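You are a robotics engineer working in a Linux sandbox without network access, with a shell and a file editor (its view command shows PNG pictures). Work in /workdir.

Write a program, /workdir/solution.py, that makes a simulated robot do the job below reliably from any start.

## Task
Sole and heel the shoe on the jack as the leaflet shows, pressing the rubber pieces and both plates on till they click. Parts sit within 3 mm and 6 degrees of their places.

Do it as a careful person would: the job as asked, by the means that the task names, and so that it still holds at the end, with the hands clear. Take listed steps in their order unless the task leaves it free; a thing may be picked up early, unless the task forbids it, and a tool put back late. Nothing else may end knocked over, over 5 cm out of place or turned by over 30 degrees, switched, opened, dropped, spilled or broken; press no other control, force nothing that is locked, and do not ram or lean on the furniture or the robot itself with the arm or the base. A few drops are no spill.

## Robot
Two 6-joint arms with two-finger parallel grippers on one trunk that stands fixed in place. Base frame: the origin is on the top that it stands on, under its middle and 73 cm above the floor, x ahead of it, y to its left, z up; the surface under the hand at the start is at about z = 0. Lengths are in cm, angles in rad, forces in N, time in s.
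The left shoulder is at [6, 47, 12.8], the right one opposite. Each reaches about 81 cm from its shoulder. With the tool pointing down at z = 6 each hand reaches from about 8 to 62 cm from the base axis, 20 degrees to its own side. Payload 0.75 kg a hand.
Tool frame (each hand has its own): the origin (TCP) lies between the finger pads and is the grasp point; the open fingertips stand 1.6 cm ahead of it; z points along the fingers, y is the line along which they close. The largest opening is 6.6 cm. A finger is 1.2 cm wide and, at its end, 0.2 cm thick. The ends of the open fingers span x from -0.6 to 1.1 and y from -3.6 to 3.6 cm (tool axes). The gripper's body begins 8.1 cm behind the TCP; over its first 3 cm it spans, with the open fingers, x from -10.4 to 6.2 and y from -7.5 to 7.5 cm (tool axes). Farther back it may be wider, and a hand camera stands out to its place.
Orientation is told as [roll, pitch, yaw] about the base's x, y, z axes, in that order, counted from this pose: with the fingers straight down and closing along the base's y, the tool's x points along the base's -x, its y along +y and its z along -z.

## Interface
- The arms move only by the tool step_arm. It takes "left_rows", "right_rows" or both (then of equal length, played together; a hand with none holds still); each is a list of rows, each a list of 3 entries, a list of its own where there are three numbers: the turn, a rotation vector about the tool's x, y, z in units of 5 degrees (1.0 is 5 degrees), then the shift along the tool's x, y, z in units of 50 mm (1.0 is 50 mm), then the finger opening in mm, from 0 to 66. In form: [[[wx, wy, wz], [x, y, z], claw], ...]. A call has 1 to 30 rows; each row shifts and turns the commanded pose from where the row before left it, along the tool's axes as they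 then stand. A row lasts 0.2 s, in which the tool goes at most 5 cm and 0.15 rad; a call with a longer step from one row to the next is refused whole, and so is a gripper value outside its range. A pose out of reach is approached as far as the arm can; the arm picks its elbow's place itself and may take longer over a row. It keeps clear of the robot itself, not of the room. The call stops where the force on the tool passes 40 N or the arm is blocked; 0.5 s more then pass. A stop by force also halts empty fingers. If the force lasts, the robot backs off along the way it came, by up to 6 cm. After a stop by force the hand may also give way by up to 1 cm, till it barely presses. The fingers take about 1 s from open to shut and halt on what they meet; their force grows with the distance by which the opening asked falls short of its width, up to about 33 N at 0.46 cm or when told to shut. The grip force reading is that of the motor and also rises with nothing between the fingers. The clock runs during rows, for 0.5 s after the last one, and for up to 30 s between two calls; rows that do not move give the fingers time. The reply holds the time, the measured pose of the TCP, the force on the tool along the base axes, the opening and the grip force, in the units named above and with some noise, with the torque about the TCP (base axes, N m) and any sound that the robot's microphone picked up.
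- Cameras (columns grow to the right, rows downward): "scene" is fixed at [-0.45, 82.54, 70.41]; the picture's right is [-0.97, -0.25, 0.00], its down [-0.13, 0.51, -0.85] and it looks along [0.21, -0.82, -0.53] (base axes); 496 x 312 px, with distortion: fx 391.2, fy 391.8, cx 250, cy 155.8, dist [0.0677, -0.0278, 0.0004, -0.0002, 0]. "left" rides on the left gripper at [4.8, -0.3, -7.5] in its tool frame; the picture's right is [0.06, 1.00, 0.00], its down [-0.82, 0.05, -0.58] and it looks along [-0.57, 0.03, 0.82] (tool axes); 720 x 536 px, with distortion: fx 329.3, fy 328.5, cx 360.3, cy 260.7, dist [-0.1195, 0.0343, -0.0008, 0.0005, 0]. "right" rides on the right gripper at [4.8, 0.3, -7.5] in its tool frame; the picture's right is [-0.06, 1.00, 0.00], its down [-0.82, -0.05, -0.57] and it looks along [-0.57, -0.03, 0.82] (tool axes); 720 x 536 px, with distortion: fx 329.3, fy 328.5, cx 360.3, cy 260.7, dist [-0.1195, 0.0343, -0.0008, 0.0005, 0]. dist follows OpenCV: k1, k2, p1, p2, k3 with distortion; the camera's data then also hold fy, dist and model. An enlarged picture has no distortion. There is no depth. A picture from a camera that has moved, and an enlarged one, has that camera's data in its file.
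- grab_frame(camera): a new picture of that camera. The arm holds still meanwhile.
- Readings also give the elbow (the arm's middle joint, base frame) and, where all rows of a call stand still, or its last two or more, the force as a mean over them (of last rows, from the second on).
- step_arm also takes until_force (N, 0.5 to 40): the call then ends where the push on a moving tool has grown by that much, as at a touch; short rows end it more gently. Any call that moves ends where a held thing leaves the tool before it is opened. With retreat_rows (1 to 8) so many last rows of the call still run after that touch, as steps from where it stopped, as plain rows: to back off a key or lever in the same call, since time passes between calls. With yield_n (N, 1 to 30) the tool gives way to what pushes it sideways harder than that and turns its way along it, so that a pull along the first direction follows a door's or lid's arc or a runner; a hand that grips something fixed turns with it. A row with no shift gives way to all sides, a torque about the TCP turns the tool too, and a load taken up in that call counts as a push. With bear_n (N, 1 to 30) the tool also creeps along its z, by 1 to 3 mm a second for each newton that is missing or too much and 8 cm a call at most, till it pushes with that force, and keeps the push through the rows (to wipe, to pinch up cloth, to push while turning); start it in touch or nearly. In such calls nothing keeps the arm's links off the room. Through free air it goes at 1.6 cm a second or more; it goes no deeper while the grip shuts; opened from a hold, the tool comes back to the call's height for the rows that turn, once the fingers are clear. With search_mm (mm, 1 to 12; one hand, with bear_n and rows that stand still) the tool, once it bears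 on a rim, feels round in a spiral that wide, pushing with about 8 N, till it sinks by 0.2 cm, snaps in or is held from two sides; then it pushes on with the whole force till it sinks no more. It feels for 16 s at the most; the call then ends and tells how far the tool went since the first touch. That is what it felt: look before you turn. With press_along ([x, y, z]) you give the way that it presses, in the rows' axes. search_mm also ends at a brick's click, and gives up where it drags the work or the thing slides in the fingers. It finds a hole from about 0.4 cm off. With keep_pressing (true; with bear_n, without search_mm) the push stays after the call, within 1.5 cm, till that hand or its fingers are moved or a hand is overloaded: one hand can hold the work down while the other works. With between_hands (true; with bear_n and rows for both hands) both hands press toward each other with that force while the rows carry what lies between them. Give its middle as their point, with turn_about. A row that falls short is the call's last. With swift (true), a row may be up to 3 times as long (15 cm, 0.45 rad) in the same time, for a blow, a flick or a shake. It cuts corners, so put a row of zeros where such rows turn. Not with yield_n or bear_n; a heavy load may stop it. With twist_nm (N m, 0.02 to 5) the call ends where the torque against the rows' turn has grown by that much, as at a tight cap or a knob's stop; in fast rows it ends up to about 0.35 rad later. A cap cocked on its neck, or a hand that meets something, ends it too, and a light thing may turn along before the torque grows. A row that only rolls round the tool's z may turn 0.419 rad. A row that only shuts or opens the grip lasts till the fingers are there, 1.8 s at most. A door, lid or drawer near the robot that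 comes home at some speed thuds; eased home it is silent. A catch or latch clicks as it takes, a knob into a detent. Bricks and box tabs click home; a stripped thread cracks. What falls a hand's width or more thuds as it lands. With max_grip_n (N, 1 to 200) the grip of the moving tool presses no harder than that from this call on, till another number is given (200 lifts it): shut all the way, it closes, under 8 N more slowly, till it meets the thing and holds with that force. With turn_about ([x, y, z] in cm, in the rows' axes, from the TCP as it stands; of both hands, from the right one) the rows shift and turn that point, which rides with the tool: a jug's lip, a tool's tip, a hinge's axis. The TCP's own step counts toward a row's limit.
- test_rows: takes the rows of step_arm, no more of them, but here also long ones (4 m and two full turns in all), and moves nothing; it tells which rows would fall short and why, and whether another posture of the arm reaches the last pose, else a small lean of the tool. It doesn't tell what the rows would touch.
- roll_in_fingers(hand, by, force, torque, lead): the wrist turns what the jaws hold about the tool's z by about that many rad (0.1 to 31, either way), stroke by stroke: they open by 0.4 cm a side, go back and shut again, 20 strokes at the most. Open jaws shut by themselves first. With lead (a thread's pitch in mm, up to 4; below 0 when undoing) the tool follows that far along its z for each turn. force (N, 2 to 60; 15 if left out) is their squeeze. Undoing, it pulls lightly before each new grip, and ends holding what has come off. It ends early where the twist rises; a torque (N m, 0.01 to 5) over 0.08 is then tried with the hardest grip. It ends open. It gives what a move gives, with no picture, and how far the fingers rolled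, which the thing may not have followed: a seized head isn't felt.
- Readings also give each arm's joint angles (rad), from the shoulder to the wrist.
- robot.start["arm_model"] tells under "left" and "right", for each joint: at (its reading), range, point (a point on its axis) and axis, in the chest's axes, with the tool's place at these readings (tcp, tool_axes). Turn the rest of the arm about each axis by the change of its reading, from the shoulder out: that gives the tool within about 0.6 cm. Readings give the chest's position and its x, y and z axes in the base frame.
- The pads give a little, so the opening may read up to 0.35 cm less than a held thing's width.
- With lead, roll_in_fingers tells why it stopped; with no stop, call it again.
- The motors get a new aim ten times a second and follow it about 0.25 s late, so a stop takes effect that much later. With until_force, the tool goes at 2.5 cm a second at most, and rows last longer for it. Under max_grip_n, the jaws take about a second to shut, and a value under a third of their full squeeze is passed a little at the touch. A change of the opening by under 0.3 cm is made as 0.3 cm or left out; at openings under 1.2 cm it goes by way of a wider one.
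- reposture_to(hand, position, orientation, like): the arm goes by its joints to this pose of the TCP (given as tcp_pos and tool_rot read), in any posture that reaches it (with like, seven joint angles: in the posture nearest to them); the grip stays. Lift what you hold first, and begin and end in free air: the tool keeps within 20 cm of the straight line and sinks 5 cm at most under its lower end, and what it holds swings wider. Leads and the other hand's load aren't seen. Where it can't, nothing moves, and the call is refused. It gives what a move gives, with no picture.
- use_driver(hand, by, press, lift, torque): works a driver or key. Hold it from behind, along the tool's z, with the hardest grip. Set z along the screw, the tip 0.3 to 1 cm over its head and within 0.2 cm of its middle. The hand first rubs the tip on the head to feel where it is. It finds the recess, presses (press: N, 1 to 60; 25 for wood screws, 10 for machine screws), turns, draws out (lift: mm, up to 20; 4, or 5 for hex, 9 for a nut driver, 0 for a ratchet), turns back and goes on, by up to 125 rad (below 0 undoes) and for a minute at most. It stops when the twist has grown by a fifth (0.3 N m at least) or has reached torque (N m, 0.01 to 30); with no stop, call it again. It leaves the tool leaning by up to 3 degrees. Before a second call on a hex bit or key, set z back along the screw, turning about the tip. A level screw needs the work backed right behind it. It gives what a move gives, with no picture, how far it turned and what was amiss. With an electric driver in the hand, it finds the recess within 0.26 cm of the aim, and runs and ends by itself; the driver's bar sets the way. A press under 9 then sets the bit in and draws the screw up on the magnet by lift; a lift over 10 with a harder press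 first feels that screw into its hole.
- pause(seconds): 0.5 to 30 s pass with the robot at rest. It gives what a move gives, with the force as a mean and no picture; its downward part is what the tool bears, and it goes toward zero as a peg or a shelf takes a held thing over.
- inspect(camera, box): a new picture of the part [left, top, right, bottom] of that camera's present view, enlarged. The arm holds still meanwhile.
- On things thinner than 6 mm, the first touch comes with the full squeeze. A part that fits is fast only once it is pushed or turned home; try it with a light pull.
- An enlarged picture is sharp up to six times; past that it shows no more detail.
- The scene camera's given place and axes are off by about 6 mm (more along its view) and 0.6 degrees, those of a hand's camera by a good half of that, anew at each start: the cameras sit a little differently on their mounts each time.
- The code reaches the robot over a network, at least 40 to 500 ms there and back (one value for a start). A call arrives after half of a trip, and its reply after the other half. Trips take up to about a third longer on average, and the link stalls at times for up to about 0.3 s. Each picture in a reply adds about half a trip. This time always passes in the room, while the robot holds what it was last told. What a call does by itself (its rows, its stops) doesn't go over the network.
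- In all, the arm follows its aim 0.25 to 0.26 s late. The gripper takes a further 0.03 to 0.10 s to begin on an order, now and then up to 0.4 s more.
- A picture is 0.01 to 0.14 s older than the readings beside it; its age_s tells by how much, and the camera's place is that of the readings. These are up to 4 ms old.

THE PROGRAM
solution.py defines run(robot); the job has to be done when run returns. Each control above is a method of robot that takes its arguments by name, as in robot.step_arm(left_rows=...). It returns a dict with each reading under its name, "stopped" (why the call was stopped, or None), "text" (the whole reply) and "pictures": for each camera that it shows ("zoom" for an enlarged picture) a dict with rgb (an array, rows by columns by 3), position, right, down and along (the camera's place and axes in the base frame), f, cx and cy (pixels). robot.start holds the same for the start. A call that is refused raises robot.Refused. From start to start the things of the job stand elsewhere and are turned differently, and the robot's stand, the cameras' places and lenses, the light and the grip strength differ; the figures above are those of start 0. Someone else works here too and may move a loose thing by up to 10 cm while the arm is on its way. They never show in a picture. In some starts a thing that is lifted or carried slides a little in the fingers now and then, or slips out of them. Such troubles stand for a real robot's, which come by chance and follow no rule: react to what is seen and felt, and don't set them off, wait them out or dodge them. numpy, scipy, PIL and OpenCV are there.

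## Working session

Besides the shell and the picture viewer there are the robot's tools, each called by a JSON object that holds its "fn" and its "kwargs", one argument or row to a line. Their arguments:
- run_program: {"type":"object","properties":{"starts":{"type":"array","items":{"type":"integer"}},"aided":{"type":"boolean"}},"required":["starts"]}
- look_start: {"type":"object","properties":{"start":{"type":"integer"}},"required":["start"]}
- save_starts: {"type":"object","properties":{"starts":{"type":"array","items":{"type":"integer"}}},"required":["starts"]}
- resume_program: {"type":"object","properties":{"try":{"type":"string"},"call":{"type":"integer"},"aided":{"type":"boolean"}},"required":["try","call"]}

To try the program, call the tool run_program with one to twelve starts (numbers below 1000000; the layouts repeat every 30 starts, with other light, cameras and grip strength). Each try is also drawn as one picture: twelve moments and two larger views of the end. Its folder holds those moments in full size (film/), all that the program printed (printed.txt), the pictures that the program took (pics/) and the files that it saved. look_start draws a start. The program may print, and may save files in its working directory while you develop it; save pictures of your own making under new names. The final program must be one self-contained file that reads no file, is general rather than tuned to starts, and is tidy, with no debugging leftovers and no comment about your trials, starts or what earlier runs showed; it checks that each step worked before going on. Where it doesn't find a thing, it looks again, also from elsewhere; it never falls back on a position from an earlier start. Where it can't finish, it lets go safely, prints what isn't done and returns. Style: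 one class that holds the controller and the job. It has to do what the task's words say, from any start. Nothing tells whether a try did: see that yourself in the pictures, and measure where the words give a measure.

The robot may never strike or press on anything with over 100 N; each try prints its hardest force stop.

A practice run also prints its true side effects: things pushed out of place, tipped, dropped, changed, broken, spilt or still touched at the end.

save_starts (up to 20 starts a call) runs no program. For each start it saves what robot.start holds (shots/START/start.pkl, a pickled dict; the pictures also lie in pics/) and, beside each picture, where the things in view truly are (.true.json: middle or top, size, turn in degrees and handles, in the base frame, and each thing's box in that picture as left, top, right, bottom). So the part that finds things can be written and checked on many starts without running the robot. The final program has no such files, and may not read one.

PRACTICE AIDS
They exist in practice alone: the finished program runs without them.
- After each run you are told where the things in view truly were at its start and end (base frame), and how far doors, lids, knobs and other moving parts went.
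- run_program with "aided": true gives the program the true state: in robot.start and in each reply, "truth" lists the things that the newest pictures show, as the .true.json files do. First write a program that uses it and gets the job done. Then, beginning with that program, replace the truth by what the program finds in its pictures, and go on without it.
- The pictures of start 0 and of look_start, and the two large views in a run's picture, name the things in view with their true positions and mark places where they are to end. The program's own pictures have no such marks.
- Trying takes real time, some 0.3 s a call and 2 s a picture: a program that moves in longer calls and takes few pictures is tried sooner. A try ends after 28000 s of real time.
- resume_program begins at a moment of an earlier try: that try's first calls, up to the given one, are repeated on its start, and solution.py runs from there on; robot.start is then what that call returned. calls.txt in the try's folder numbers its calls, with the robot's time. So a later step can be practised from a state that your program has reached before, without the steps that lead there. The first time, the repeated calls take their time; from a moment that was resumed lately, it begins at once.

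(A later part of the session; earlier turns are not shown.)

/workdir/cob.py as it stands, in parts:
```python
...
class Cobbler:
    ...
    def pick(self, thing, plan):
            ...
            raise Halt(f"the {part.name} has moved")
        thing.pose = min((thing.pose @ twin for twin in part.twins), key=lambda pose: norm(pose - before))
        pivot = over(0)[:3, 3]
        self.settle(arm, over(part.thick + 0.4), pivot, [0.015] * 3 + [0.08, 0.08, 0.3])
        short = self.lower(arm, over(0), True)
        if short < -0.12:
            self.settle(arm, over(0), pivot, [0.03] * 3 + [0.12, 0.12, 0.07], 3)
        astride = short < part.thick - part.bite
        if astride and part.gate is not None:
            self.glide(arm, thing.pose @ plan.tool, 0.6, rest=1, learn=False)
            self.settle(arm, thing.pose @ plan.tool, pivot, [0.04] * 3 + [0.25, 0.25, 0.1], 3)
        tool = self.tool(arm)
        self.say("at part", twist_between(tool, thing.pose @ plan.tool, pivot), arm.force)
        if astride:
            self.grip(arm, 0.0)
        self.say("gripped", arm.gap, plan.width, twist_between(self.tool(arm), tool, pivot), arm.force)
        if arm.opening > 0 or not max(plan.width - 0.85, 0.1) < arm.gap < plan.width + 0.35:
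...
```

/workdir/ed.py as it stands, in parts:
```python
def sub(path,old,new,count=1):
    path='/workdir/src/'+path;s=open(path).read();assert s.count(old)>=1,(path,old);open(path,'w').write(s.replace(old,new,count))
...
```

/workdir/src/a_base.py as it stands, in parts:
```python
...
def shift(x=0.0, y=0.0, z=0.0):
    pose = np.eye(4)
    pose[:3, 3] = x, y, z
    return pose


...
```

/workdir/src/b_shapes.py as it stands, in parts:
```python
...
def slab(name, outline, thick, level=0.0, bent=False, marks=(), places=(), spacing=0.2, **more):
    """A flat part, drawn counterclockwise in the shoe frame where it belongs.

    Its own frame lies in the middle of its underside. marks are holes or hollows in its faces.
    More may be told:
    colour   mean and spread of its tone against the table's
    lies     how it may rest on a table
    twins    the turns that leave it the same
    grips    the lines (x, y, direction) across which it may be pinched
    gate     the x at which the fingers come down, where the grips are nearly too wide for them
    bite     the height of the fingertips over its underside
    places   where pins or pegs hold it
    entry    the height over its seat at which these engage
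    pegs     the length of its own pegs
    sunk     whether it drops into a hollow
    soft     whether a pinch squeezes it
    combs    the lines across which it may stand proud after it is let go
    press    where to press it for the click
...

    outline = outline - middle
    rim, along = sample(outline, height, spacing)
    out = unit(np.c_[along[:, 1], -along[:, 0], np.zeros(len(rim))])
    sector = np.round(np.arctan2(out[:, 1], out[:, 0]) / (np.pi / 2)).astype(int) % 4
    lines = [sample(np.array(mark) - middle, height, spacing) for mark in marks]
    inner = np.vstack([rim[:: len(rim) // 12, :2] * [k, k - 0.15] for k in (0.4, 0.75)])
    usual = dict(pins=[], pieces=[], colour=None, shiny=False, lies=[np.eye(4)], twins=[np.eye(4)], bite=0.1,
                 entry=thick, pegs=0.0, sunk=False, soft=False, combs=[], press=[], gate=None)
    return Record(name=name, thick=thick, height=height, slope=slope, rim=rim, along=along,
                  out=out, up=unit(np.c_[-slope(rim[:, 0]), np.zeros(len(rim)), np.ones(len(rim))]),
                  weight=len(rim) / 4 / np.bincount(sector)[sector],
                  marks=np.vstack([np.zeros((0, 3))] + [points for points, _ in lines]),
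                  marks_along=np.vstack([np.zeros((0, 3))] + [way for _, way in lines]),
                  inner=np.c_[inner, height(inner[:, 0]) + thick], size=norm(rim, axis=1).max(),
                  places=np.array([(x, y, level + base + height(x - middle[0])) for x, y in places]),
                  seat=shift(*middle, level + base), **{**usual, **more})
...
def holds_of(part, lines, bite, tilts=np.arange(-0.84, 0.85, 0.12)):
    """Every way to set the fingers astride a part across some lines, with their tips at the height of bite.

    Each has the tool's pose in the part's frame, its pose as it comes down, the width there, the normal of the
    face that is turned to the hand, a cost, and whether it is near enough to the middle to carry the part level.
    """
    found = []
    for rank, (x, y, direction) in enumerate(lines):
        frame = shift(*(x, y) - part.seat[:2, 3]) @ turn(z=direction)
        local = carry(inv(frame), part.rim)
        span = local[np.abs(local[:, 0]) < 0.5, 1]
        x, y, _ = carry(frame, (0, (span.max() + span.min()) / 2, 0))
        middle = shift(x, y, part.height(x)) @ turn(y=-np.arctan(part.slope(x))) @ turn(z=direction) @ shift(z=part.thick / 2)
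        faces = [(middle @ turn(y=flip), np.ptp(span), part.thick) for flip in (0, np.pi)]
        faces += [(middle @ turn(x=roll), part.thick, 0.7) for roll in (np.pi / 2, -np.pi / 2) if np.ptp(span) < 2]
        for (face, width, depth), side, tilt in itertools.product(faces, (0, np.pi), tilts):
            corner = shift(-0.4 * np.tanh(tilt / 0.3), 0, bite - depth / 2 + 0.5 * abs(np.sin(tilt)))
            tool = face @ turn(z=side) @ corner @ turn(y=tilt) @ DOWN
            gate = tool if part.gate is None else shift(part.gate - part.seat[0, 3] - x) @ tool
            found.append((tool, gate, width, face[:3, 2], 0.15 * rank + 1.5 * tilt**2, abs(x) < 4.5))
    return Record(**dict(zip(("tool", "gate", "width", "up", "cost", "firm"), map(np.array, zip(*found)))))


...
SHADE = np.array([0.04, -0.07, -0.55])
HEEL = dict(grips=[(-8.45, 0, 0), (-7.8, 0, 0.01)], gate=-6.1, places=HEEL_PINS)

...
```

```bash
cd /workdir && sed -n 330,645p src/e_job2.py; cat src/x_first.py hook.py tplan.py an_hold.py ed.py build.py
```

```text
        shoe = result.pose @ inv(base.pose)
        if base.part is not SHOE and not part.pegs:
            middle = part.places.mean(axis=0)
            guess = shift(*carry(shoe, middle) - carry(self.shoe, middle)) @ self.shoe
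            pins = fit(view, pins_for(part), guess, [0.0005] * 3 + [0.05, 0.05, 0.005], 0.15)
            self.say("   pins", "sup %.2f seen %.2f" % (pins.support, pins.seen), twist_between(shoe, pins.pose, carry(shoe, middle)))
            if pins.support > 0.6 and pins.seen > 0.7:
                shoe, base.pose = pins.pose, inv(pins.pose) @ result.pose
        self.shoe = shoe
        return True

    def photo_of_seat(self, arm, seat):
        """A picture of the held part and its seat, by which the hold is measured."""
        part = arm.held.part
        place = carry(self.shoe @ seat, part.rim + 2.0 * unit(part.rim * [1, 1, 0]))
        view = self.photo(arm, np.vstack([place, carry(self.tool(arm) @ arm.held.pose, part.rim)]))
        self.check_hold(view)
        hide_part(view, part, view.tool @ arm.held.pose)
        return view

    def look_out(self, arm, seat):
        """Measure the held part and the shoe from where the one does not hide the other, then move over the seat."""
        part, blocks, found = arm.held.part, self.blocks(arm), []
        base, model = footing(self.layers, part)
        shape = sketch(pins=pins_for(part).pins, pieces=[(model, base.pose)])
        points, _, weight = edges(shape, seat[:3, 3] + [0, 0, 12], 300.0)
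        weight = weight * np.exp(-np.square(norm(points - seat[:3, 3], axis=1) / (2 + part.size)))
        for x, y, z in itertools.product((-6, -3, 0, 3, 6), (-7, -3.5, 0, 3.5, 7), (0, 3)):
            tool = self.shoe @ shift(x, y, part.entry + 1.7 + z) @ seat @ inv(arm.held.pose)
            q = self.joints_for(arm, tool)
            if in_range(q, 0.03):
                seen = in_sight(self.imagine(arm, tool), carry(self.shoe, points)) @ weight / weight.sum()
                found.append((0.035 * norm([x, y, z]) - seen, q))
        postures = (q for _, q in sorted(found, key=lambda entry: entry[0])
                    if self.clearance(arm, q, blocks, held=arm.held) > 1.0)
        for q in itertools.islice(postures, 4):
            self.travel(arm, q)
            if self.check_shoe(self.photo_of_seat(arm, seat), part, 0.3):
                self.glide(arm, self.over(arm, seat, part.entry + 1.4), 2.5)
                return
        raise Halt("the shoe was not seen")

    def over(self, arm, seat, height):
        """The tool's pose that brings the held part so high over a seat."""
        tool = self.shoe @ shift(z=height) @ seat @ inv(arm.held.pose)
        if not in_range(self.joints_for(arm, tool), -0.03):
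            raise Halt(f"the {arm.held.part.name} cannot be brought to its place as it is held")
        return tool

    def hover(self, arm, seat, height):
        """Bring the held part over a seat, and measure both again until the part has stopped sliding."""
        for _ in range(3):
            self.glide(arm, self.over(arm, seat, height), rest=2)
            before = arm.held.pose
            self.check_shoe(self.photo_of_seat(arm, seat), arm.held.part, 0.04)
            if departure(arm.held.part, arm.held.pose, before) < 0.4:
                return

    def drop_in(self, arm, seat):
        """Hold a part just over its hollow, true to a fraction of a millimetre."""
        part = arm.held.part
        self.look_out(arm, seat)
        self.hover(arm, seat, part.thick + 0.5)
        tips = carry(seat @ inv(arm.held.pose), [(-0.5, 0, 0), (0.5, 0, 0)])
        height = 0.1 + max(part.thick, (rise(tips[:, 0]) - tips[:, 2]).max())
        miss = self.settle(arm, self.over(arm, seat, height), carry(self.shoe, seat[:3, 3]),
                           [0.02, 0.02, 0.04 / part.size, 0.035, 0.035, 0.08])
        self.say("drop", height, miss)

    def thread(self, arm, seat):
        """Lower the held part onto its pins, or its pegs into their holes, trying a little aside where they miss."""
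        part, entry = arm.held.part, arm.held.part.entry
        places = carry(seat @ inv(part.seat), part.places)
        tolerance = [0.02, 0.02, 0.004 if part is OUTSOLE else 0.02, 0.05, 0.05, 0.15]
        for attempt, aside in enumerate(ASIDES):
            if attempt % 4 == 0:
                self.look_out(arm, seat)
            trial = shift(*aside) @ seat
            self.hover(arm, trial, entry + 0.45)
            pivot = carry(self.shoe, places.mean(axis=0) + [0, 0, entry])
            miss = self.settle(arm, self.over(arm, trial, entry + 0.3), pivot, tolerance, 6)
            self.lower(arm, self.over(arm, trial, max(entry - 0.7, -0.08)))
            view = self.photo_of_seat(arm, seat)
            left = carry(inv(self.shoe) @ view.tool @ arm.held.pose @ inv(seat), places) - places
            self.say("thread", aside, "miss %.1f entry %.2f" % (miss, entry), left.ravel())
            if left[:, 2].max() < entry - 0.2 and np.abs(left[:, :2]).max() < 0.5 and np.ptp(left[:, 2]) < 0.6:
                break
            self.glide(arm, shift(z=entry + 1.0 - left[:, 2].min()) @ self.tool(arm), learn=False)
        else:
            raise Halt(f"the {part.name} did not go onto its pins")
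        if entry > 0.7:
            guided = shift(*left.mean(axis=0)[:2] / 2) @ seat
            if part is OUTSOLE:
                self.glide(arm, self.over(arm, guided, 1.5), learn=False)
                self.photo_of_seat(arm, seat)
                self.settle(arm, self.over(arm, guided, 1.35), pivot, [0.02, 0.01, 0.003, 0.1, 0.1, 0.2], 4)
            self.lower(arm, self.over(arm, guided, 0.1))
        self.relax(arm)

    # ------------------------------------------------------------------------ making it sit

    def astray(self, thing):
        """How far a thing is from its seat."""
        return departure(thing.part, thing.pose, self.shoe @ self.seat_of(thing.part))

    def inspect_seat(self, arm, thing):
        """Measure how a part lies at its seat, against the shoe in the same picture."""
        part, seat = thing.part, self.shoe @ self.seat_of(thing.part)
        view = self.photo(arm, carry(seat, part.rim + 2.5 * unit(part.rim * [1, 1, 0])))
        spread = [0.02] * 3 + [0.25, 0.25, 0.1]
        shape = Record(**{**vars(part), "thick": 0.0}) if part.sunk else part
        top = shift(z=part.thick - shape.thick)
        result = polish(view, shape, judge(view, shape, seat @ top, spread, 0.3), spread)
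        self.say("seat", view.n, part.name, "sup %.2f merit %.2f colour %.2f" % (result.support, result.merit, result.colour))
        if result.support < 0.55 or result.colour < (0.3 if part.sunk else 0.15):
            self.forget(thing)
            raise Halt(f"the {part.name} is not in its seat")
        thing.pose, thing.view = result.pose @ inv(top), None
        hide_part(view, part, thing.pose)
        self.check_shoe(view, part, 0.15)
        self.say("   lies", twist_between(self.shoe @ self.seat_of(part), thing.pose, seat[:3, 3]), "astray %.2f" % self.astray(thing))

    def poise(self, thing, touches):
        """Bring the best placed hand over a part in its seat, and look at the part from there.

        touches are sets of holds that correspond one by one. Gives the arm and, for each set,
        the tool's pose in the shoe frame.
        """
        seat = self.seat_of(thing.part)
        blocks = [TABLE] + self.standing(thing)
        costs = sum(holds.cost + self.efforts(holds, self.shoe @ seat, blocks, holds.up[:, 2] > 0.8, 0.15) for holds in touches)
        side, k = np.unravel_index(costs.argmin(), costs.shape)
        if np.isinf(costs.min()):
            raise Halt(f"the {thing.part.name} cannot be reached in its seat")
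        arm, tools = self.arms[side], [seat @ holds.tool[k] for holds in touches]
        self.say("poise", arm.name, "cost %.2f" % costs.min(), tools[0][:3, 2])
        self.park(self.other(arm))
        arm.opening = OPEN
        self.travel(arm, self.joints_for(arm, self.shoe @ shift(z=3.0) @ tools[0]))
        self.inspect_seat(arm, thing)
        return arm, tools

    def comb(self, thing):
        """Shut the fingers gently just over a seated part's face, which pushes home an edge that stands proud.

        Where they catch the part by both sides, they ease it toward its middle. True once they pass freely.
        """
        part = thing.part
        touches = [holds_of(part, [line], part.thick + 0.14, np.arange(-0.48, 0.5, 0.12)) for line in part.combs]
        arm, tools = self.poise(thing, touches)
        opening, free = min(touches[0].width[0] + 1.6, OPEN), 0
        for tool in itertools.islice(itertools.cycle(tools), 8):
            arm.opening = opening
            self.glide(arm, self.shoe @ shift(z=0.9) @ tool, 1.5, rest=1)
            self.glide(arm, self.shoe @ shift(z=0.1) @ tool, rest=1)
            miss = self.settle(arm, self.shoe @ tool, carry(self.shoe, tool[:3, 3]), [0.012, 0.04, 0.03, 0.1, 0.1, 0.05], 5)
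            self.grip(arm, 0.0, max_grip_n=5)
            free = free + 1 if arm.gap < 0.5 else 0
            self.say("comb", "miss %.1f gap" % miss, arm.gap, twist_between(self.shoe @ tool, self.tool(arm), carry(self.shoe, tool[:3, 3])))
            if not free and part.sunk:
                inward = 0.25 * np.sign(part.seat[0, 3] - tool[0, 3])
                self.glide(arm, self.shoe @ shift(inward, 0, part.slope(tool[0, 3] - part.seat[0, 3]) * inward) @ tool,
                           sway=SWAY, rest=1, learn=False)
            self.grip(arm, opening if not free else arm.gap + 1.0, max_grip_n=200)
            self.glide(arm, shift(z=0.9) @ self.tool(arm), 1.5)
            if free == len(tools):
                break
        arm.opening = OPEN
        self.glide(arm, shift(z=2.2) @ self.tool(arm), 2.0)
        self.inspect_seat(arm, thing)
        return free == len(tools)

    def press(self, thing):
        """Press a part with the shut fingertips, harder step by step and at one spot after another; true if it clicks."""
        part = thing.part
        touches = [touches_at((*spot - part.seat[:2, 3], part.thick), np.arange(-0.24, 0.25, 0.12)) for spot in part.press]
        arm, tools = self.poise(thing, touches)
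        self.grip(arm, 0.0)
        for tool, deepest in zip(self.shoe @ tools, (3.0, 4.2, 4.2)):
            self.glide(arm, shift(z=0.9) @ tool, rest=1)
            self.settle(arm, shift(z=0.8) @ tool, tool[:3, 3], [0.03] * 3 + [0.12, 0.12, 0.3])
            for depth in np.arange(0.2, deepest + 0.1, 0.4):
                moved = self.glide(arm, shift(z=-depth) @ tool, 0.4, learn=False)
                self.say("press", depth, twist_between(tool, self.tool(arm), tool[:3, 3]), arm.force)
                if self.clicked or not moved or norm(self.tool(arm)[:2, 3] - tool[:2, 3]) > 0.8:
                    break
            self.glide(arm, shift(z=1.5) @ tool, 1.5, learn=False)
            if self.clicked:
                break
        arm.opening = OPEN
        self.glide(arm, shift(z=2.0) @ self.tool(arm), 2.0)
        if not self.clicked:
            self.inspect_seat(arm, thing)
        return self.clicked

    def make_fast(self, arm, thing):
        """Finish a part that lies at its seat; true if it then sits as it should."""
        part = thing.part
        if part.press:
            return self.clicked or self.press(thing)
        if part.sunk:
            return self.comb(thing)
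        if arm is not None:
            self.inspect_seat(arm, thing)
        if part.combs and self.astray(thing) > 0.35:
            self.comb(thing)
        return self.astray(thing) <= 0.35

    # ------------------------------------------------------------------------ the job

    def move(self, thing, aside=False):
        """Bring a thing one stage on: to its seat, to where it can be better taken, or out of the way.

        Where another thing lies on it, that one is moved instead. Gives the arm that did it.
        """
        plan = self.approach(thing, aside)
        if not aside and (plan is None or thing.support < 0.72) and thing.pose[2, 3] < SEAT_HEIGHT - 3:
            for other in self.neighbours(thing):
                return self.move(other, True)
        if plan is None:
            return self.swivel(thing)
        # A hold that comes to nothing is less likely to be chosen the next time.
        thing.holds.cost += 0.2 * np.exp(-np.square(thing.holds.tool - plan.tool).sum(axis=(1, 2)))
        self.pick(thing, plan)
        if plan.seat is None:
            self.put_down(plan.arm, plan.goal @ plan.tool, plan.dragged)
        else:
            (self.drop_in if thing.part.sunk else self.thread)(plan.arm, plan.seat)
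        self.let_go(plan.arm)
        return plan.arm

    def recover(self):
        """After a halt: put back what is still held, open the hands and lift them clear."""
        for arm in self.arms:
            try:
                if arm.held is not None:
                    self.glide(arm, shift(z=3) @ self.tool(arm))
                    back = arm.held.origin @ inv(arm.held.pose)
                    self.put_down(arm, back if in_range(self.joints_for(arm, back)) else arm.held.taken)
                    self.let_go(arm)
            except Halt as why:
                self.say("recover", why)
                if arm.held is not None:
                    self.lose(arm)
            try:
                if self.clearance(arm, arm.q, self.blocks(arm)) < 2.5:
                    self.grip(arm, arm.gap + 1.0 if arm.opening == 0 else arm.opening, max_grip_n=200)
                    self.glide(arm, shift(z=3) @ self.tool(arm))
                self.grip(arm, OPEN, max_grip_n=200)
            except Halt as why:
                self.say("recover", why)

    def fit_on(self, thing):
        """Bring a thing to its seat and make it sit, going again from wherever a mishap leaves it."""
        part, unseated, trouble = thing.part, False, None
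        self.clicked = False
        for _ in range(14):
            if part.press and self.clicked:
                break
            try:
                self.seek(thing)
                arm = None
                if unseated or self.astray(thing) > 1.2:
                    arm, unseated = self.move(thing), False
                if self.astray(thing) <= 1.2:
                    if self.make_fast(arm, thing):
                        break
                    unseated = not part.sunk
                    raise Halt(f"the {part.name} does not sit")
            except Halt as why:
                self.say("HALT", why)
                trouble = why
                self.recover()
                if isinstance(why, Missing):
                    self.uncover(why)
        else:
            raise Halt(str(trouble))
        seat = self.seat_of(part)
        thing.done, thing.pose = True, self.shoe @ seat
        if not part.sunk:
            self.layers.append(Record(part=part, pose=seat))

    def uncover(self, why):
        """Only the outsole is large enough to hide a thing; move it once, or else give up."""
        outsole = self.things[LEAFLET_ORDER.index(OUTSOLE)]
        if outsole.done or outsole.pose is None or self.uncovered:
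            raise why
        self.uncovered = True
        self.move(outsole, True)

    def get_ready(self):
        self.find_shoe()
        self.learn_arms()
        self.find_leaflet()
        self.find_boards(self.survey(SPOTS[:6]))

    def work(self):
        try:
            self.get_ready()
            for thing in self.things:
                self.fit_on(thing)
        except Halt as why:
            left = ", ".join(thing.part.name for thing in self.things if not thing.done)
            print(f"Stopped because {why}. Not fitted: {left}.")
        else:
            print("All parts are on the shoe, and the rubber pieces and plates have clicked.")
        self.recover()
        for arm in self.arms:
            try:
                self.park(arm)
            except Halt as why:
                print(f"Not parked: {why}.")


import sys; sys.path.insert(0,'/workdir')
import hook,traceback
def run(robot):
    c=hook.wrap(Cobbler,globals())(robot);c.upto=11
    try:
        if not c.resumed: c.get_ready()
        else: c.upto=11;exec(c.extra)
        for t in c.things[:c.upto]:
            if not t.done: c.fit_on(t)
        c.checkpoint('end')
        c.recover();[c.park(a) for a in c.arms]
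        print('finished')
    except Exception: hook.log(traceback.format_exc());print('failed',[t.part.name for t in c.things if not t.done][:1])
    finally: c.save()
"""dev only: logging wrapper around the solution's class"""
import pickle,time,numpy as np,cv2,os,json,traceback,sys
np.set_printoptions(precision=3,suppress=True,linewidth=200)
def log(*a):
    with open('log.txt','a') as f: print(*a,file=f)
def pack(view):
    d=dict(vars(view));a=d.pop('arm');d['armname']=a.name;d['gap']=a.gap;d['mount']=a.mount;d['table']=a.table;d['held']=None if a.held is None else (a.held.part.name,a.held.pose)
    d['image']=None;d['hidden']=None
    return d
class Spy:
    def __init__(s,robot): s._r=robot;s.calls=0;s.time=0;s.pic=None;s.truth=robot.start.get('truth');s.start=robot.start;s.Refused=robot.Refused;s.npic=0
    def __getattr__(s,n):
        f=getattr(s._r,n)
        def g(**k):
            s.calls+=1
            o=f(**k)
            s.time=o.get('time',s.time)
            if o.get('pictures'): s.pic=list(o['pictures'].values())[0];s.npic+=1
            if o.get('truth'): s.truth=o['truth']
            extra=[l for l in o['text'].split('\n') if not l.startswith(('time','left_','right_','chest')) and 'joints allow' not in l]
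            if extra and n not in('inspect','grab_frame'): log(f'   [{s.calls} t={s.time}]',n,extra)
            return o
        return g
def shared(G):
    return {**{f'p{k}':p for k,p in enumerate(G['LEAFLET_ORDER'])},'shoe':G['SHOE'],'board':G['BOARD']}
def patch(s,G):
    for t in s.things:
        t.holds=G['holds_of'](t.part,t.part.grips,t.part.bite)
        for k,v in dict(last=None,support=0.).items(): vars(t).setdefault(k,v)
    for a in s.arms: vars(a).setdefault('caution',.3)
    vars(s).setdefault('uncovered',False);vars(s).setdefault('clicked',False)
    if 'layers' not in vars(s):
        s.layers=[G['Record'](part=p,pose=m) for p,m in [(G['SHOE'],G['SHOE'].seat)]+s.placed if not p.sunk]
        s.sightings=[x for x in s.sightings if x.load==0]
        for x in s.sightings: x.side=x.arm.side
        s.say=lambda *a:None;s.calibrate();del s.say
        for t in s.things:
            if t.done: t.pose=s.shoe@t.part.seat
    if 'posts' not in s.furniture:
        B=s.furniture['boards'];s.furniture['boards']=[b for b in B if b[1][0]>10];s.furniture['posts']=[b for b in B if b[1][0]<10]
def wrap(cls,G):
    class Dev(cls):
        def __init__(s,robot):
            s.views=[];s.t0=time.time();spy=Spy(robot)
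            if 'left' in robot.start.get('pictures',{}) and robot.start['time']<.1: super().__init__(spy);s.resumed=False;return
            import glob
            tag=os.getcwd().split('_start')[1].split('_')[0];src=[l.split() for l in open('/workdir/resume.txt') if l.split()[0].split('_start')[1].split('_')[0]==tag][-1];s.extra=' '.join(src[2:])
            U=pickle.Unpickler(open(f'/workdir/runs/{src[0]}/ck_{src[1]}.pkl','rb'));S=shared(G)
            U.persistent_load=lambda k:S.get(k)
            d=U.load();spy.calls=d.pop('calls');vars(s).update(d);s.robot=spy;s.resumed=True
            patch(s,G)
            s.note(robot.start)
        def checkpoint(s,tag=''):
            s.note(s.robot.pause(seconds=.5)) if tag=='pause' else None
            d={k:v for k,v in vars(s).items() if k not in('robot','views','t0','assembly','resumed','extra')};d['calls']=s.robot.calls
            ids={id(v):k for k,v in shared(G).items()};ids.update({id(t.holds):'x' for t in s.things});keep={id(a.lens['rgb']) for a in s.arms}
            P=pickle.Pickler(open(f'ck_{s.robot.calls}.pkl','wb'))
            P.persistent_id=lambda o:ids.get(id(o)) or ('x' if isinstance(o,np.ndarray) and o.size>100000 and id(o) not in keep else None)
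            P.dump(d);s.say('CHECKPOINT',s.robot.calls,tag)
        halts=0;most=4
        def say(s,*a):
            log(f'[{s.robot.calls} t={s.robot.time:.0f} r={time.time()-s.t0:.0f}]',*a)
            s.halts=0 if a[0]=='CHECKPOINT' else s.halts+(a[0]=='HALT')
            if s.halts>s.most: raise RuntimeError('dev: too many halts')
        def photo(s,*a,**k):
            v=super().photo(*a,**k);v.n=len(s.views);v.rgb=s.robot.pic['rgb'];v.truth=s.robot.truth;v.call=s.robot.calls
            d=pack(v);d['shoe']=s.shoe;d['placed']=[([id(q) for q in G['LEAFLET_ORDER']].index(id(l.part)),l.pose) for l in s.layers[1:]];d['things']=[t.pose for t in s.things];s.views.append(d);return v
        def fit_on(s,thing):
            s.checkpoint(thing.part.name);return super().fit_on(thing)
        def save(s):
            st=dict(shoe=s.shoe,arms=[{k:v for k,v in vars(a).items() if k not in('held','local')} for a in s.arms],sightings=[{**vars(x),'arm':None} for x in s.sightings])
            pickle.dump((s.views,st),open('views.pkl','wb'))
    return Dev
"""offline planner check with true layouts"""
from ld import *
import json,time,sys
class R:
    def __init__(s,k): s.start=pickle.load(open(f'shots/{k}/start.pkl','rb'))
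def truth(k):
    T={}
    for f in glob.glob(f'shots/{k}/pics/*.true.json'):
        d=json.load(open(f))
        for t in (d if isinstance(d,list) else d.get('things',d)): T[(t['name'],tuple(t['centre']))]=t
    return list(T.values())
def world(k):
    c=Cobbler(R(k));c.say=lambda *a:None;T=truth(k);c.furniture['boards']=[]
    for t in T:
        pose=shift(*t['centre'])@turn(z=np.radians(t['yaw']))
        if t['name']=='lasted shoe': c.shoe=shift(*t['centre'][:2],13.35)@turn(z=np.radians(t['yaw']));c.furniture['shoe']=c.shoe_blocks()
        elif t['name']=='leaflet': c.furniture['leaflet']=[block(shift(z=-t['centre'][2])@pose@LEAFLET_FACE,(-21.5,-14.5,-10),(21.5,14.5,.5))]
        elif 'board' in t['name']:
            b=shift(z=-t['centre'][2])@pose;c.furniture['boards'].append(block(b,(-14,-9,0),(14,9,.8)))
            if 'sole' in t['name']: c.furniture['posts']+=[block(b,(a,b_,0),(c_,d,top)) for a,b_,c_,d,top in SOLE_POSTS]
        else:
            th=[x for x in c.things if x.part.name==t['name'] and x.pose is None]
            if th:
                p=th[0].part;th[0].pose=pose@(p.lies[0] if p in (None,) or p is SHANK or p is OUTSOLE else np.eye(4))@shift(z=.385 if p is OUTSOLE else -(p.thick-p.pegs)/2)
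                if p is SHANK: th[0].pose=shift(z=max(0,.2-th[0].pose[2,3]))@th[0].pose
    return c
if __name__=='__main__':
  for k in map(int,sys.argv[1:]) if len(sys.argv)>1 else range(30):
    c=world(k);L=[];t0=time.time()
    for th in c.things:
        p=th.part
        if th.pose is None: L.append('?');continue
        txt=''
        for leg in range(3):
            pl=c.plan(th)
            if pl is None:
                w=min(c.swivels(th),key=lambda w:w.cost,default=None)
                if w is not None: th.pose=th.pose@turn(z=w.angle);txt+='SW%.1f/'%w.angle;pl=c.plan(th)
            txt+='NONE' if pl is None else '%s%.0f(%.1f)'%(pl.arm.name[0],np.degrees(np.arccos(min(1,-(pl.up@pl.tool[:3,2])))),pl.cost)
            if pl is None or pl.seat is not None: break
            th.pose=pl.goal;txt+='>%s%.0f,%.0f>'%('D'*pl.dragged,*pl.goal[:2,3])
        L.append(p.name.split()[-2][:3]+':'+txt)
        th.pose=c.shoe@p.seat;th.done=True
    print(k,c.shoe[:2,3],' '.join(L),'%.0fs'%(time.time()-t0),flush=True)
from tplan import *
k=int(sys.argv[1]);n=int(sys.argv[2]);c=world(k)
for th in c.things[:n]: th.pose=c.shoe@th.part.seat;th.done=True
th=c.things[n];H=th.holds;blocks=[TABLE]+c.standing(th);arm=c.right
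for i in np.flatnonzero(H.up[:,2]>.9)[:30]:
    T=th.pose@H.tool[i];G=th.pose@H.gate[i];q=c.joints_for(arm,T)
    if T[:3,2]@(T[:3,3]-shoulder(1)*[1,1,0])>0: continue
    W=[G@shift(z=-4),shift(z=.45)@T,shift(z=.45)@G];Q=[c.joints_for(arm,w) for w in W]
    print(T[:3,2].round(2),q.round(2),in_range(q,.08),in_range(c.joints_for(arm,shift(z=3)@T),.06),'guard',np.round([guard_gap(1,q) for q in Q],1),'clr',np.round([c.clearance(arm,q,blocks,6.6,slack=.8) for q in Q],1))
def sub(path,old,new,count=1):
    path='/workdir/src/'+path;s=open(path).read();assert s.count(old)>=1,(path,old);open(path,'w').write(s.replace(old,new,count))
def between(path,a,b,new):
    path='/workdir/src/'+path;s=open(path).read();i=s.index(a);j=s.index(b,i);open(path,'w').write(s[:i]+new+s[j:])
A,B,C,D,E,F='a_base.py','b_shapes.py','c_vision.py','d_control.py','e_job.py','e_job2.py'
import sys,glob
parts=[open(p).read() for p in sorted(glob.glob('/workdir/src/[a-e]_*.py'))]
core=''.join(parts)
open('/workdir/cob.py','w').write(core)
tail=open(f'/workdir/src/{sys.argv[1]}.py').read() if len(sys.argv)>1 else None
if tail is not None: open('/workdir/solution.py','w').write(core+tail)
```

```bash
cd /workdir && python - <<'EOF'
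from ed import *
sub(B,"    gate     the x at which the fingers come down, where the grips are nearly too wide for them","    gates    the x at which the fingers may come down, where the grips are nearly too wide for them")
sub(B,"press=[], gate=None)","press=[], gates=[])")
sub(B,"""            gate = tool if part.gate is None else shift(part.gate - part.seat[0, 3] - x) @ tool
            found.append((tool, gate, width, face[:3, 2], 0.15 * rank + 1.5 * tilt**2, abs(x) < 4.5))
""","""            gates = [shift(gate - part.seat[0, 3] - x) @ tool for gate in part.gates] or [tool]
            found += [(tool, gate, width, face[:3, 2], 0.15 * (rank + k) + 1.5 * tilt**2, abs(x) < 4.5)
                      for k, gate in enumerate(gates)]
""")
sub(B,"gate=-6.1, places","gates=[-6.1, -10.4], places")
sub(F,"if astride and part.gate is not None:","if astride and part.gates:")
EOF
python build.py x_first && (python tplan.py 1 13 0 14 > t1.txt & python tplan.py 19 23 26 3 > t2.txt; wait; cat t1.txt t2.txt)
```

```text
1 [27.5  4. ] ste:l0(0.7) cor:l14(0.7) lea:l7(0.1) hee:r28(1.1) hee:r34(0.8) hee:r34(0.8) hee:r34(1.1) hee:r7(1.6)>13,-8>l0(0.3) hee:r7(1.4)>17,-4>l7(0.1) gri:l14(0.2) toe:r0(0.6) 57s
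13 [22.5  9. ] ste:l0(0.6) cor:l0(0.6) lea:l0(0.1) hee:r41(1.3) hee:l28(0.4) hee:r41(1.1) hee:r0(1.6)>33,0>l7(0.1) hee:r28(1.8)>37,4>l0(0.1) hee:r0(1.5)>13,-8>l0(0.3) gri:l0(0.1) toe:r0(0.6) 75s
0 [27.5 -6. ] ste:l0(0.7) cor:l34(1.2) lea:l7(1.6)>D11,14>l7(0.2) hee:r14(0.2) hee:r14(0.2) hee:r14(0.2) hee:r21(0.5) hee:SW0.9/r34(1.4) hee:r34(1.2) gri:l34(0.8) toe:r0(0.6) 72s
14 [27.5 -6. ] ste:l0(0.7) cor:l34(1.2) lea:l0(0.1) hee:r14(0.4) hee:r14(0.2) hee:r14(0.2) hee:SW0.9/r34(1.6) hee:SW0.9/r14(0.4) hee:r28(1.5) gri:l34(0.8) toe:r0(0.6) 21s
19 [27.5 -6. ] ste:l0(0.7) cor:l34(1.2) lea:l0(0.1) hee:r14(0.2) hee:r14(0.2) hee:r14(0.2) hee:r14(1.0) hee:SW0.9/r14(0.4) hee:r28(1.5) gri:l34(0.8) toe:r0(0.6) 50s
23 [27.5 -6. ] ste:l0(0.6) cor:l34(1.3) lea:l0(0.1) hee:r14(0.4) hee:r14(0.2) hee:r14(0.2) hee:SW0.9/r21(1.0) hee:SW0.9/r14(0.3) hee:r28(1.5) gri:l34(0.8) toe:r0(0.6) 90s
26 [22.5 -1. ] ste:l0(0.9) cor:l21(0.8) lea:l14(0.4) hee:r21(0.3) hee:r21(0.3) hee:r21(0.3) hee:r21(0.5) hee:SW0.9/r21(0.4) hee:r7(1.5)>37,0>l7(0.1) gri:l21(0.3) toe:r0(0.6) 60s
3 [27.5  4. ] ste:l0(0.7) cor:l14(0.7) lea:l0(0.1) hee:l34(0.7) hee:r34(0.8) hee:r34(0.9) hee:r7(1.4)>17,-4>l7(0.1) hee:r7(1.9)>13,-8>l14(0.2) hee:r7(1.4)>17,-4>l7(0.1) gri:l14(0.2) toe:r0(0.6) 62s
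```

{"fn": "run_program", "kwargs": {
  "starts": [14,1]
}}

```text
start 14: the program ran to its end; ended at 413 s after 213 calls; force stops 0; side effects: none; picture: runs/031_start14/film.png
truly, at the start (base frame, cm): steel shank middle [46.5, 28.9, 0.3], turned -98.0 degrees; cork filler middle [32.4, 24.2, 2.0], turned -79.0 degrees; leather outsole middle [14.5, 24.3, 2.3], turned -42.0 degrees; brown heel lift middle [18.9, -31.4, 2.1], turned -84.0 degrees; tan heel lift middle [28.2, -30.4, 2.1], turned -84.0 degrees; brown heel lift middle [29.2, -39.5, 2.1], turned -84.0 degrees; tan heel lift middle [19.9, -40.5, 2.1], turned -84.0 degrees; rubber heel piece middle [20.9, -49.7, 2.1], turned -84.0 degrees; brass heel plate middle [30.0, -46.0, 1.8], turned -84.0 degrees; steel toe plate middle [30.7, -51.7, 2.0], turned -84.0 degrees; rubber grip pad middle [34.1, 15.1, 1.8], turned -79.0 degrees; lasted shoe middle [27.5, -6.0, 10.3], turned -90.0 degrees; leaflet middle [54.8, -30.5, 13.3], turned -81.0 degrees; heel parts board middle [24.6, -40.2, 0.9], turned -84.0 degrees; sole parts board middle [26.3, 24.5, 1.8], turned -79.0 degrees
truly, at the end (base frame, cm): steel shank middle [27.8, -4.1, 13.9], turned -90.0 degrees; cork filler middle [27.3, -11.8, 14.8], turned 90.0 degrees; leather outsole middle [27.5, -6.0, 14.4], turned -90.0 degrees; brown heel lift middle [18.9, -31.4, 2.1], turned -84.0 degrees; tan heel lift middle [28.2, -30.4, 2.1], turned -84.0 degrees; brown heel lift middle [27.5, 3.0, 14.0], turned -90.0 degrees; tan heel lift middle [19.9, -40.5, 2.1], turned -84.0 degrees; rubber heel piece middle [20.9, -49.7, 2.1], turned -84.0 degrees; brass heel plate middle [30.0, -46.0, 1.8], turned -84.0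 degrees; steel toe plate middle [30.7, -51.7, 2.0], turned -84.0 degrees; rubber grip pad middle [34.1, 15.1, 1.8], turned -79.0 degrees; heel parts board middle [24.6, -40.2, 0.9], turned -84.0 degrees; leaflet middle [54.8, -30.5, 13.3], turned -81.0 degrees; lasted shoe middle [27.5, -6.0, 10.3], turned -90.0 degrees; sole parts board middle [26.3, 24.5, 1.8], turned -79.0 degrees
failed ['tan heel lift']

start 1: the program ran to its end; ended at 936 s after 441 calls; force stops 0; side effects: none; picture: runs/031_start1/film.png
truly, at the start (base frame, cm): steel shank middle [40.0, 41.2, 0.9], turned 179.0 degrees; cork filler middle [37.0, 32.5, 2.0], turned -90.0 degrees; leather outsole middle [17.1, 27.8, 0.8], turned -76.0 degrees; brown heel lift middle [24.0, -17.1, 2.1], turned -107.0 degrees; tan heel lift middle [32.9, -19.8, 2.1], turned -107.0 degrees; brown heel lift middle [30.2, -28.6, 2.1], turned -107.0 degrees; tan heel lift middle [21.3, -25.9, 2.1], turned -107.0 degrees; rubber heel piece middle [18.6, -34.7, 2.1], turned -107.0 degrees; brass heel plate middle [28.3, -34.9, 1.8], turned -107.0 degrees; steel toe plate middle [26.7, -40.4, 2.0], turned -107.0 degrees; rubber grip pad middle [37.0, 23.3, 1.8], turned -90.0 degrees; lasted shoe middle [27.5, 4.0, 10.3], turned -90.0 degrees; heel parts board middle [25.7, -27.4, 0.9], turned -107.0 degrees; leaflet middle [54.0, -11.6, 13.3], turned -79.0 degrees; sole parts board middle [31.0, 34.0, 1.8], turned -90.0 degrees
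truly, at the end (base frame, cm): steel shank middle [27.9, 6.0, 13.9], turned -90.0 degrees; cork filler middle [27.4, -1.8, 14.8], turned -90.0 degrees; leather outsole middle [27.5, 4.0, 14.4], turned -90.0 degrees; brown heel lift middle [27.6, 13.0, 14.0], turned -90.0 degrees; tan heel lift middle [27.6, 12.9, 15.5], turned -90.0 degrees; brown heel lift middle [27.5, 13.0, 15.0], turned -90.0 degrees; rubber heel piece middle [27.5, 12.9, 16.1], turned -90.0 degrees; brass heel plate middle [16.0, -4.4, 0.4], turned 118.0 degrees; steel toe plate middle [26.7, -40.4, 2.0], turned -107.0 degrees; rubber grip pad middle [37.0, 23.3, 1.8], turned -90.0 degrees; lasted shoe middle [27.5, 4.0, 10.3], turned -90.0 degrees; heel parts board middle [25.7, -27.4, 0.9], turned -107.0 degrees; sole parts board middle [31.0, 34.0, 1.8], turned -90.0 degrees; leaflet middle [54.0, -11.6, 13.3], turned -79.0 degrees
failed ['brass heel plate']
```

```bash
cd /workdir && cat lg.sh && grep -vE "route|settle|examine|assign" runs/031_start14/log.txt | tail -60 | cut -c1-220
```

```text
#!/bin/bash
# lg.sh run from_call to_call [exclude]
awk -v a=$2 -v b=$3 '{ if (match($0,/\[[0-9]+ /)) {n=substr($0,RSTART+1,RLENGTH-2)+0}; if (n>=a && n<=b) print }' /workdir/runs/$1/log.txt | grep -Ev "${4:-   now|  settle}" | sed -E 's/ t=[0-9.]+( r=[0-9]+)?//; s/ +/ /g; s/\b0\./\./g; s/([0-9]\.[0-9]{3})[0-9]+/\1/g; s/(\.[0-9]{3})[0-9]+/\1/g' | cut -c1-200
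[149 t=268 r=368] shoe 34 sup 0.00 seen 0.00 [-0.     0.001  0.     0.001  0.     0.   ]
[156 t=277 r=384]       lower [-0.005 -0.    -0.003 -0.009 -0.031 -0.02 ] [  5.6 -11.3   0.5]
[157 t=277 r=385] hold 35 sup 0.84 seen 0.70 [0.001 0.001 0.    0.001 0.001 0.006]
[157 t=277 r=385] thread (0, 0) miss 1.2 entry 3.08 [-0.032 -0.008  2.429 -0.032 -0.001  2.414]
[159 t=278 r=388] hold 36 sup 0.86 seen 0.69 [-0.001  0.     0.     0.002 -0.002 -0.   ]
[162 t=283 r=396]       lower [ 0.005 -0.002 -0.002 -0.008  0.063 -0.275] [  6.8 -15.9   3.2]
[167 t=286 r=402] seat 37 leather outsole sup 0.75 merit 0.70 colour 0.98
[167 t=286 r=402] shoe 37 sup 0.00 seen 0.00 [-0.     0.001  0.     0.001  0.     0.   ]
[167 t=286 r=402]    lies [-0.     0.006  0.    -0.009  0.035  0.049] astray 0.09
[167 t=286 r=402] CHECKPOINT 167 brown heel lift
[167 t=286 r=403] plan brown heel lift right cost 0.21 tilt 14 [0.224 0.    0.219] w 6.16 
[178 t=307 r=429]       lower [-0.001 -0.003 -0.001 -0.037 -0.052 -0.012] [1.5 0.3 4.4]
[179 t=309 r=431] at part [ 0.    -0.006  0.004 -0.044 -0.033 -0.014] [ 8.9 -0.4 -2.4]
[180 t=310 r=433] gripped 6.04 6.164642857142857 [-0.004  0.003  0.001  0.047 -0.057 -0.023] [6.5 0.7 0.4]
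[183 t=316 r=443] hold 41 sup 0.86 seen 0.89 [-0.001 -0.     0.002 -0.047 -0.002 -0.019]
[183 t=316 r=443] shoe 41 sup 0.84 seen 0.36 [0.    0.001 0.001 0.03  0.004 0.063]
[183 t=316 r=443]    pins sup 0.79 seen 1.00 [-0.    -0.001 -0.001 -0.004 -0.055  0.   ]
[186 t=319 r=449] hold 42 sup 0.88 seen 0.87 [-0.001  0.001 -0.002  0.003 -0.004 -0.008]
[186 t=319 r=449] shoe 42 sup 0.82 seen 0.01 [-0.     0.001  0.    -0.015  0.004  0.   ]
[188 t=323 r=455]       lower [ 0.007 -0.006 -0.004  0.051  0.074  0.263] [ -6.6 -13.5  -4.9]
[189 t=323 r=456] hold 43 sup 0.88 seen 0.88 [ 0.    -0.002  0.001  0.001  0.001  0.001]
[189 t=323 r=456] thread (0, 0) miss 0.9 entry 2.58 [ 0.077 -0.057  1.607  0.076 -0.047  1.629]
[190 t=326 r=460]       lower [-0.003 -0.004  0.    -0.019 -0.091 -0.076] [ 7.7 14.6  2.9]
[195 t=330 r=467] seat 44 brown heel lift sup 0.90 merit 0.79 colour 0.65
[195 t=330 r=467] shoe 44 sup 0.94 seen 0.05 [-0.     0.001 -0.001  0.018 -0.039 -0.081]
[195 t=330 r=467]    lies [ 0.004 -0.006  0.001  0.014  0.021 -0.049] astray 0.08
[195 t=330 r=467] CHECKPOINT 195 tan heel lift
[197 t=335 r=530] HALT there is no hold on the tan heel lift
[201 t=368 r=612] HALT there is no hold on the tan heel lift
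[205 t=402 r=643] HALT there is no hold on the tan heel lift
[209 t=407 r=651] HALT there is no hold on the tan heel lift
[213 t=413 r=707] HALT there is no hold on the tan heel lift
Traceback (most recent call last):
  File "solution.py", line 1875, in fit_on
    arm, unseated = self.move(thing), False
                    ~~~~~~~~~^^^^^^^
  File "solution.py", line 1832, in move
    return self.swivel(thing)
           ~~~~~~~~~~~^^^^^^^
  File "solution.py", line 1546, in swivel
    raise Halt(f"there is no hold on the {thing.part.name}")
<run_path>.Halt: there is no hold on the tan heel lift

During handling of the above exception, another exception occurred:

Traceback (most recent call last):
  File "solution.py", line 1934, in run
    if not t.done: c.fit_on(t)
                   ~~~~~~~~^^^
  File "/workdir/hook.py", line 69, in fit_on
    s.checkpoint(thing.part.name);return super().fit_on(thing)
                                         ~~~~~~~~~~~~~~^^^^^^^
  File "solution.py", line 1882, in fit_on
    self.say("HALT", why)
    ~~~~~~~~^^^^^^^^^^^^^
  File "/workdir/hook.py", line 64, in say
    if s.halts>s.most: raise RuntimeError('dev: too many halts')
                       ^^^^^^^^^^^^^^^^^^^^^^^^^^^^^^^^^^^^^^^^^
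RuntimeError: dev: too many halts
```

```bash
cd /workdir && grep -nE "CHECKPOINT|HALT|thread|press|heard|plan " runs/031_start1/log.txt | cut -c1-200
```

```text
51:[45 t=105 r=155] CHECKPOINT 45 steel shank
52:[45 t=105 r=156] plan steel shank left cost 0.98 tilt 7 [-1.291 -0.    -0.407] w 1.40 
94:[88 t=179 r=238] CHECKPOINT 88 cork filler
95:[88 t=179 r=239] plan cork filler left cost 0.68 tilt 14 [-0.266 -0.     0.219] w 4.79 
135:[129 t=242 r=321] CHECKPOINT 129 leather outsole
136:[129 t=242 r=321] plan leather outsole left cost 0.23 tilt 14 [-3.922  0.268 -1.154] w 5.60 
161:[151 t=278 r=387] thread (0, 0) miss 0.3 entry 3.08 [0.037 0.014 2.663 0.037 0.017 2.665]
170:[161 t=289 r=409] CHECKPOINT 161 brown heel lift
171:[161 t=289 r=410] plan brown heel lift right cost 1.03 tilt 34 [0.104 0.    0.382] w 6.16 
201:[187 t=333 r=468] thread (0, 0) miss 0.8 entry 2.58 [-0.068  0.057  2.028 -0.068  0.053  2.024]
206:[193 t=340 r=477] CHECKPOINT 193 tan heel lift
207:[193 t=340 r=478] plan tan heel lift right cost 1.14 tilt 34 [0.104 0.    0.382] w 6.16 
236:[217 t=379 r=550] thread (0, 0) miss 0.3 entry 2.08 [-0.004  0.04   1.673 -0.004  0.045  1.651]
241:[223 t=385 r=564] CHECKPOINT 223 brown heel lift
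242:[223 t=385 r=565] plan brown heel lift right cost 0.97 tilt 41 [0.097 0.    0.43 ] w 6.16 
272:[249 t=429 r=626] thread (0, 0) miss 0.7 entry 1.58 [-0.027  0.053  1.39  -0.027  0.049  1.376]
284:[260 t=443 r=647] thread (0, 0) miss 2.2 entry 1.58 [-0.004  0.051  1.12  -0.004  0.044  1.125]
289:[266 t=450 r=661] CHECKPOINT 266 tan heel lift
290:[266 t=450 r=662] plan tan heel lift right cost 0.96 tilt 41 [0.097 0.    0.43 ] w 6.16 
319:[290 t=487 r=718] thread (0, 0) miss 0.7 entry 1.08 [0.07  0.067 0.099 0.07  0.06  0.109]
324:[296 t=492 r=733] CHECKPOINT 296 rubber heel piece
325:[296 t=492 r=768] plan rubber heel piece right cost 1.70 tilt 14 [0.756 0.    0.269] w 6.16 ('via', array([13., -8.,  0.]), False)
341:[313 t=584 r=892] plan rubber heel piece left cost 0.43 tilt 7 [0.338 0.    0.21 ] w 6.16 
349:[320 t=604 r=917] HALT the rubber heel piece has moved
350:[324 t=611 r=923] plan rubber heel piece left cost 0.55 tilt 7 [0.338 0.    0.21 ] w 6.16 
353:[326 t=614 r=929] HALT the rubber heel piece is not where it was
357:[333 t=632 r=999] plan rubber heel piece right cost 1.85 tilt 41 [0.883 0.    0.48 ] w 6.16 ('via', array([13., 16.,  0.]), False)
373:[351 t=730 r=1139] plan rubber heel piece left cost 0.18 tilt 7 [0.338 0.    0.21 ] w 6.16 
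402:[376 t=775 r=1195] thread (0, 0) miss 0.6 entry 0.58 [0.021 0.046 0.482 0.021 0.052 0.51 ]
411:[384 t=784 r=1219] thread (0, 0) miss 0.5 entry 0.58 [-0.021 -0.045  0.257 -0.021 -0.049  0.246]
418:[393 t=796 r=1242] press 0.2 [-0.007 -0.003 -0.004  0.013  0.029  0.195] [ 2.9 -3.4 16.5]
419:[394 t=798 r=1246] press 0.6000000000000001 [-0.012 -0.007 -0.002  0.039  0.022  0.178] [ 2.9 -2.1 22.2]
420:[395 t=798 r=1250] press 1.0000000000000002 [-0.019 -0.012 -0.004  0.057  0.021  0.16 ] [ 1.  -0.4 25.2]
421:   [396 t=799.9] step_arm ['heard: snap']
422:[396 t=800 r=1255] press 1.4000000000000001 [-0.024 -0.017 -0.002  0.033  0.063  0.035] [ 0.5  0.  29.7]
423:[398 t=802 r=1260] CHECKPOINT 398 brass heel plate
424:[398 t=802 r=1262] plan brass heel plate right cost 1.44 tilt 7 [-0.    -0.152  0.16 ] w 2.63 ('via', array([17. , -4. ,  0.4]), False)
440:[416 t=844 r=1316] plan brass heel plate left cost 0.31 tilt 7 [-0.    -0.152  0.16 ] w 2.63 
446:[422 t=861 r=1345] HALT there is no hold on the brass heel plate
450:[429 t=888 r=1383] HALT there is no hold on the brass heel plate
453:[433 t=904 r=1412] HALT there is no hold on the brass heel plate
456:[437 t=921 r=1443] HALT there is no hold on the brass heel plate
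459:[441 t=936 r=1468] HALT there is no hold on the brass heel plate
481:    self.say("HALT", why)
```

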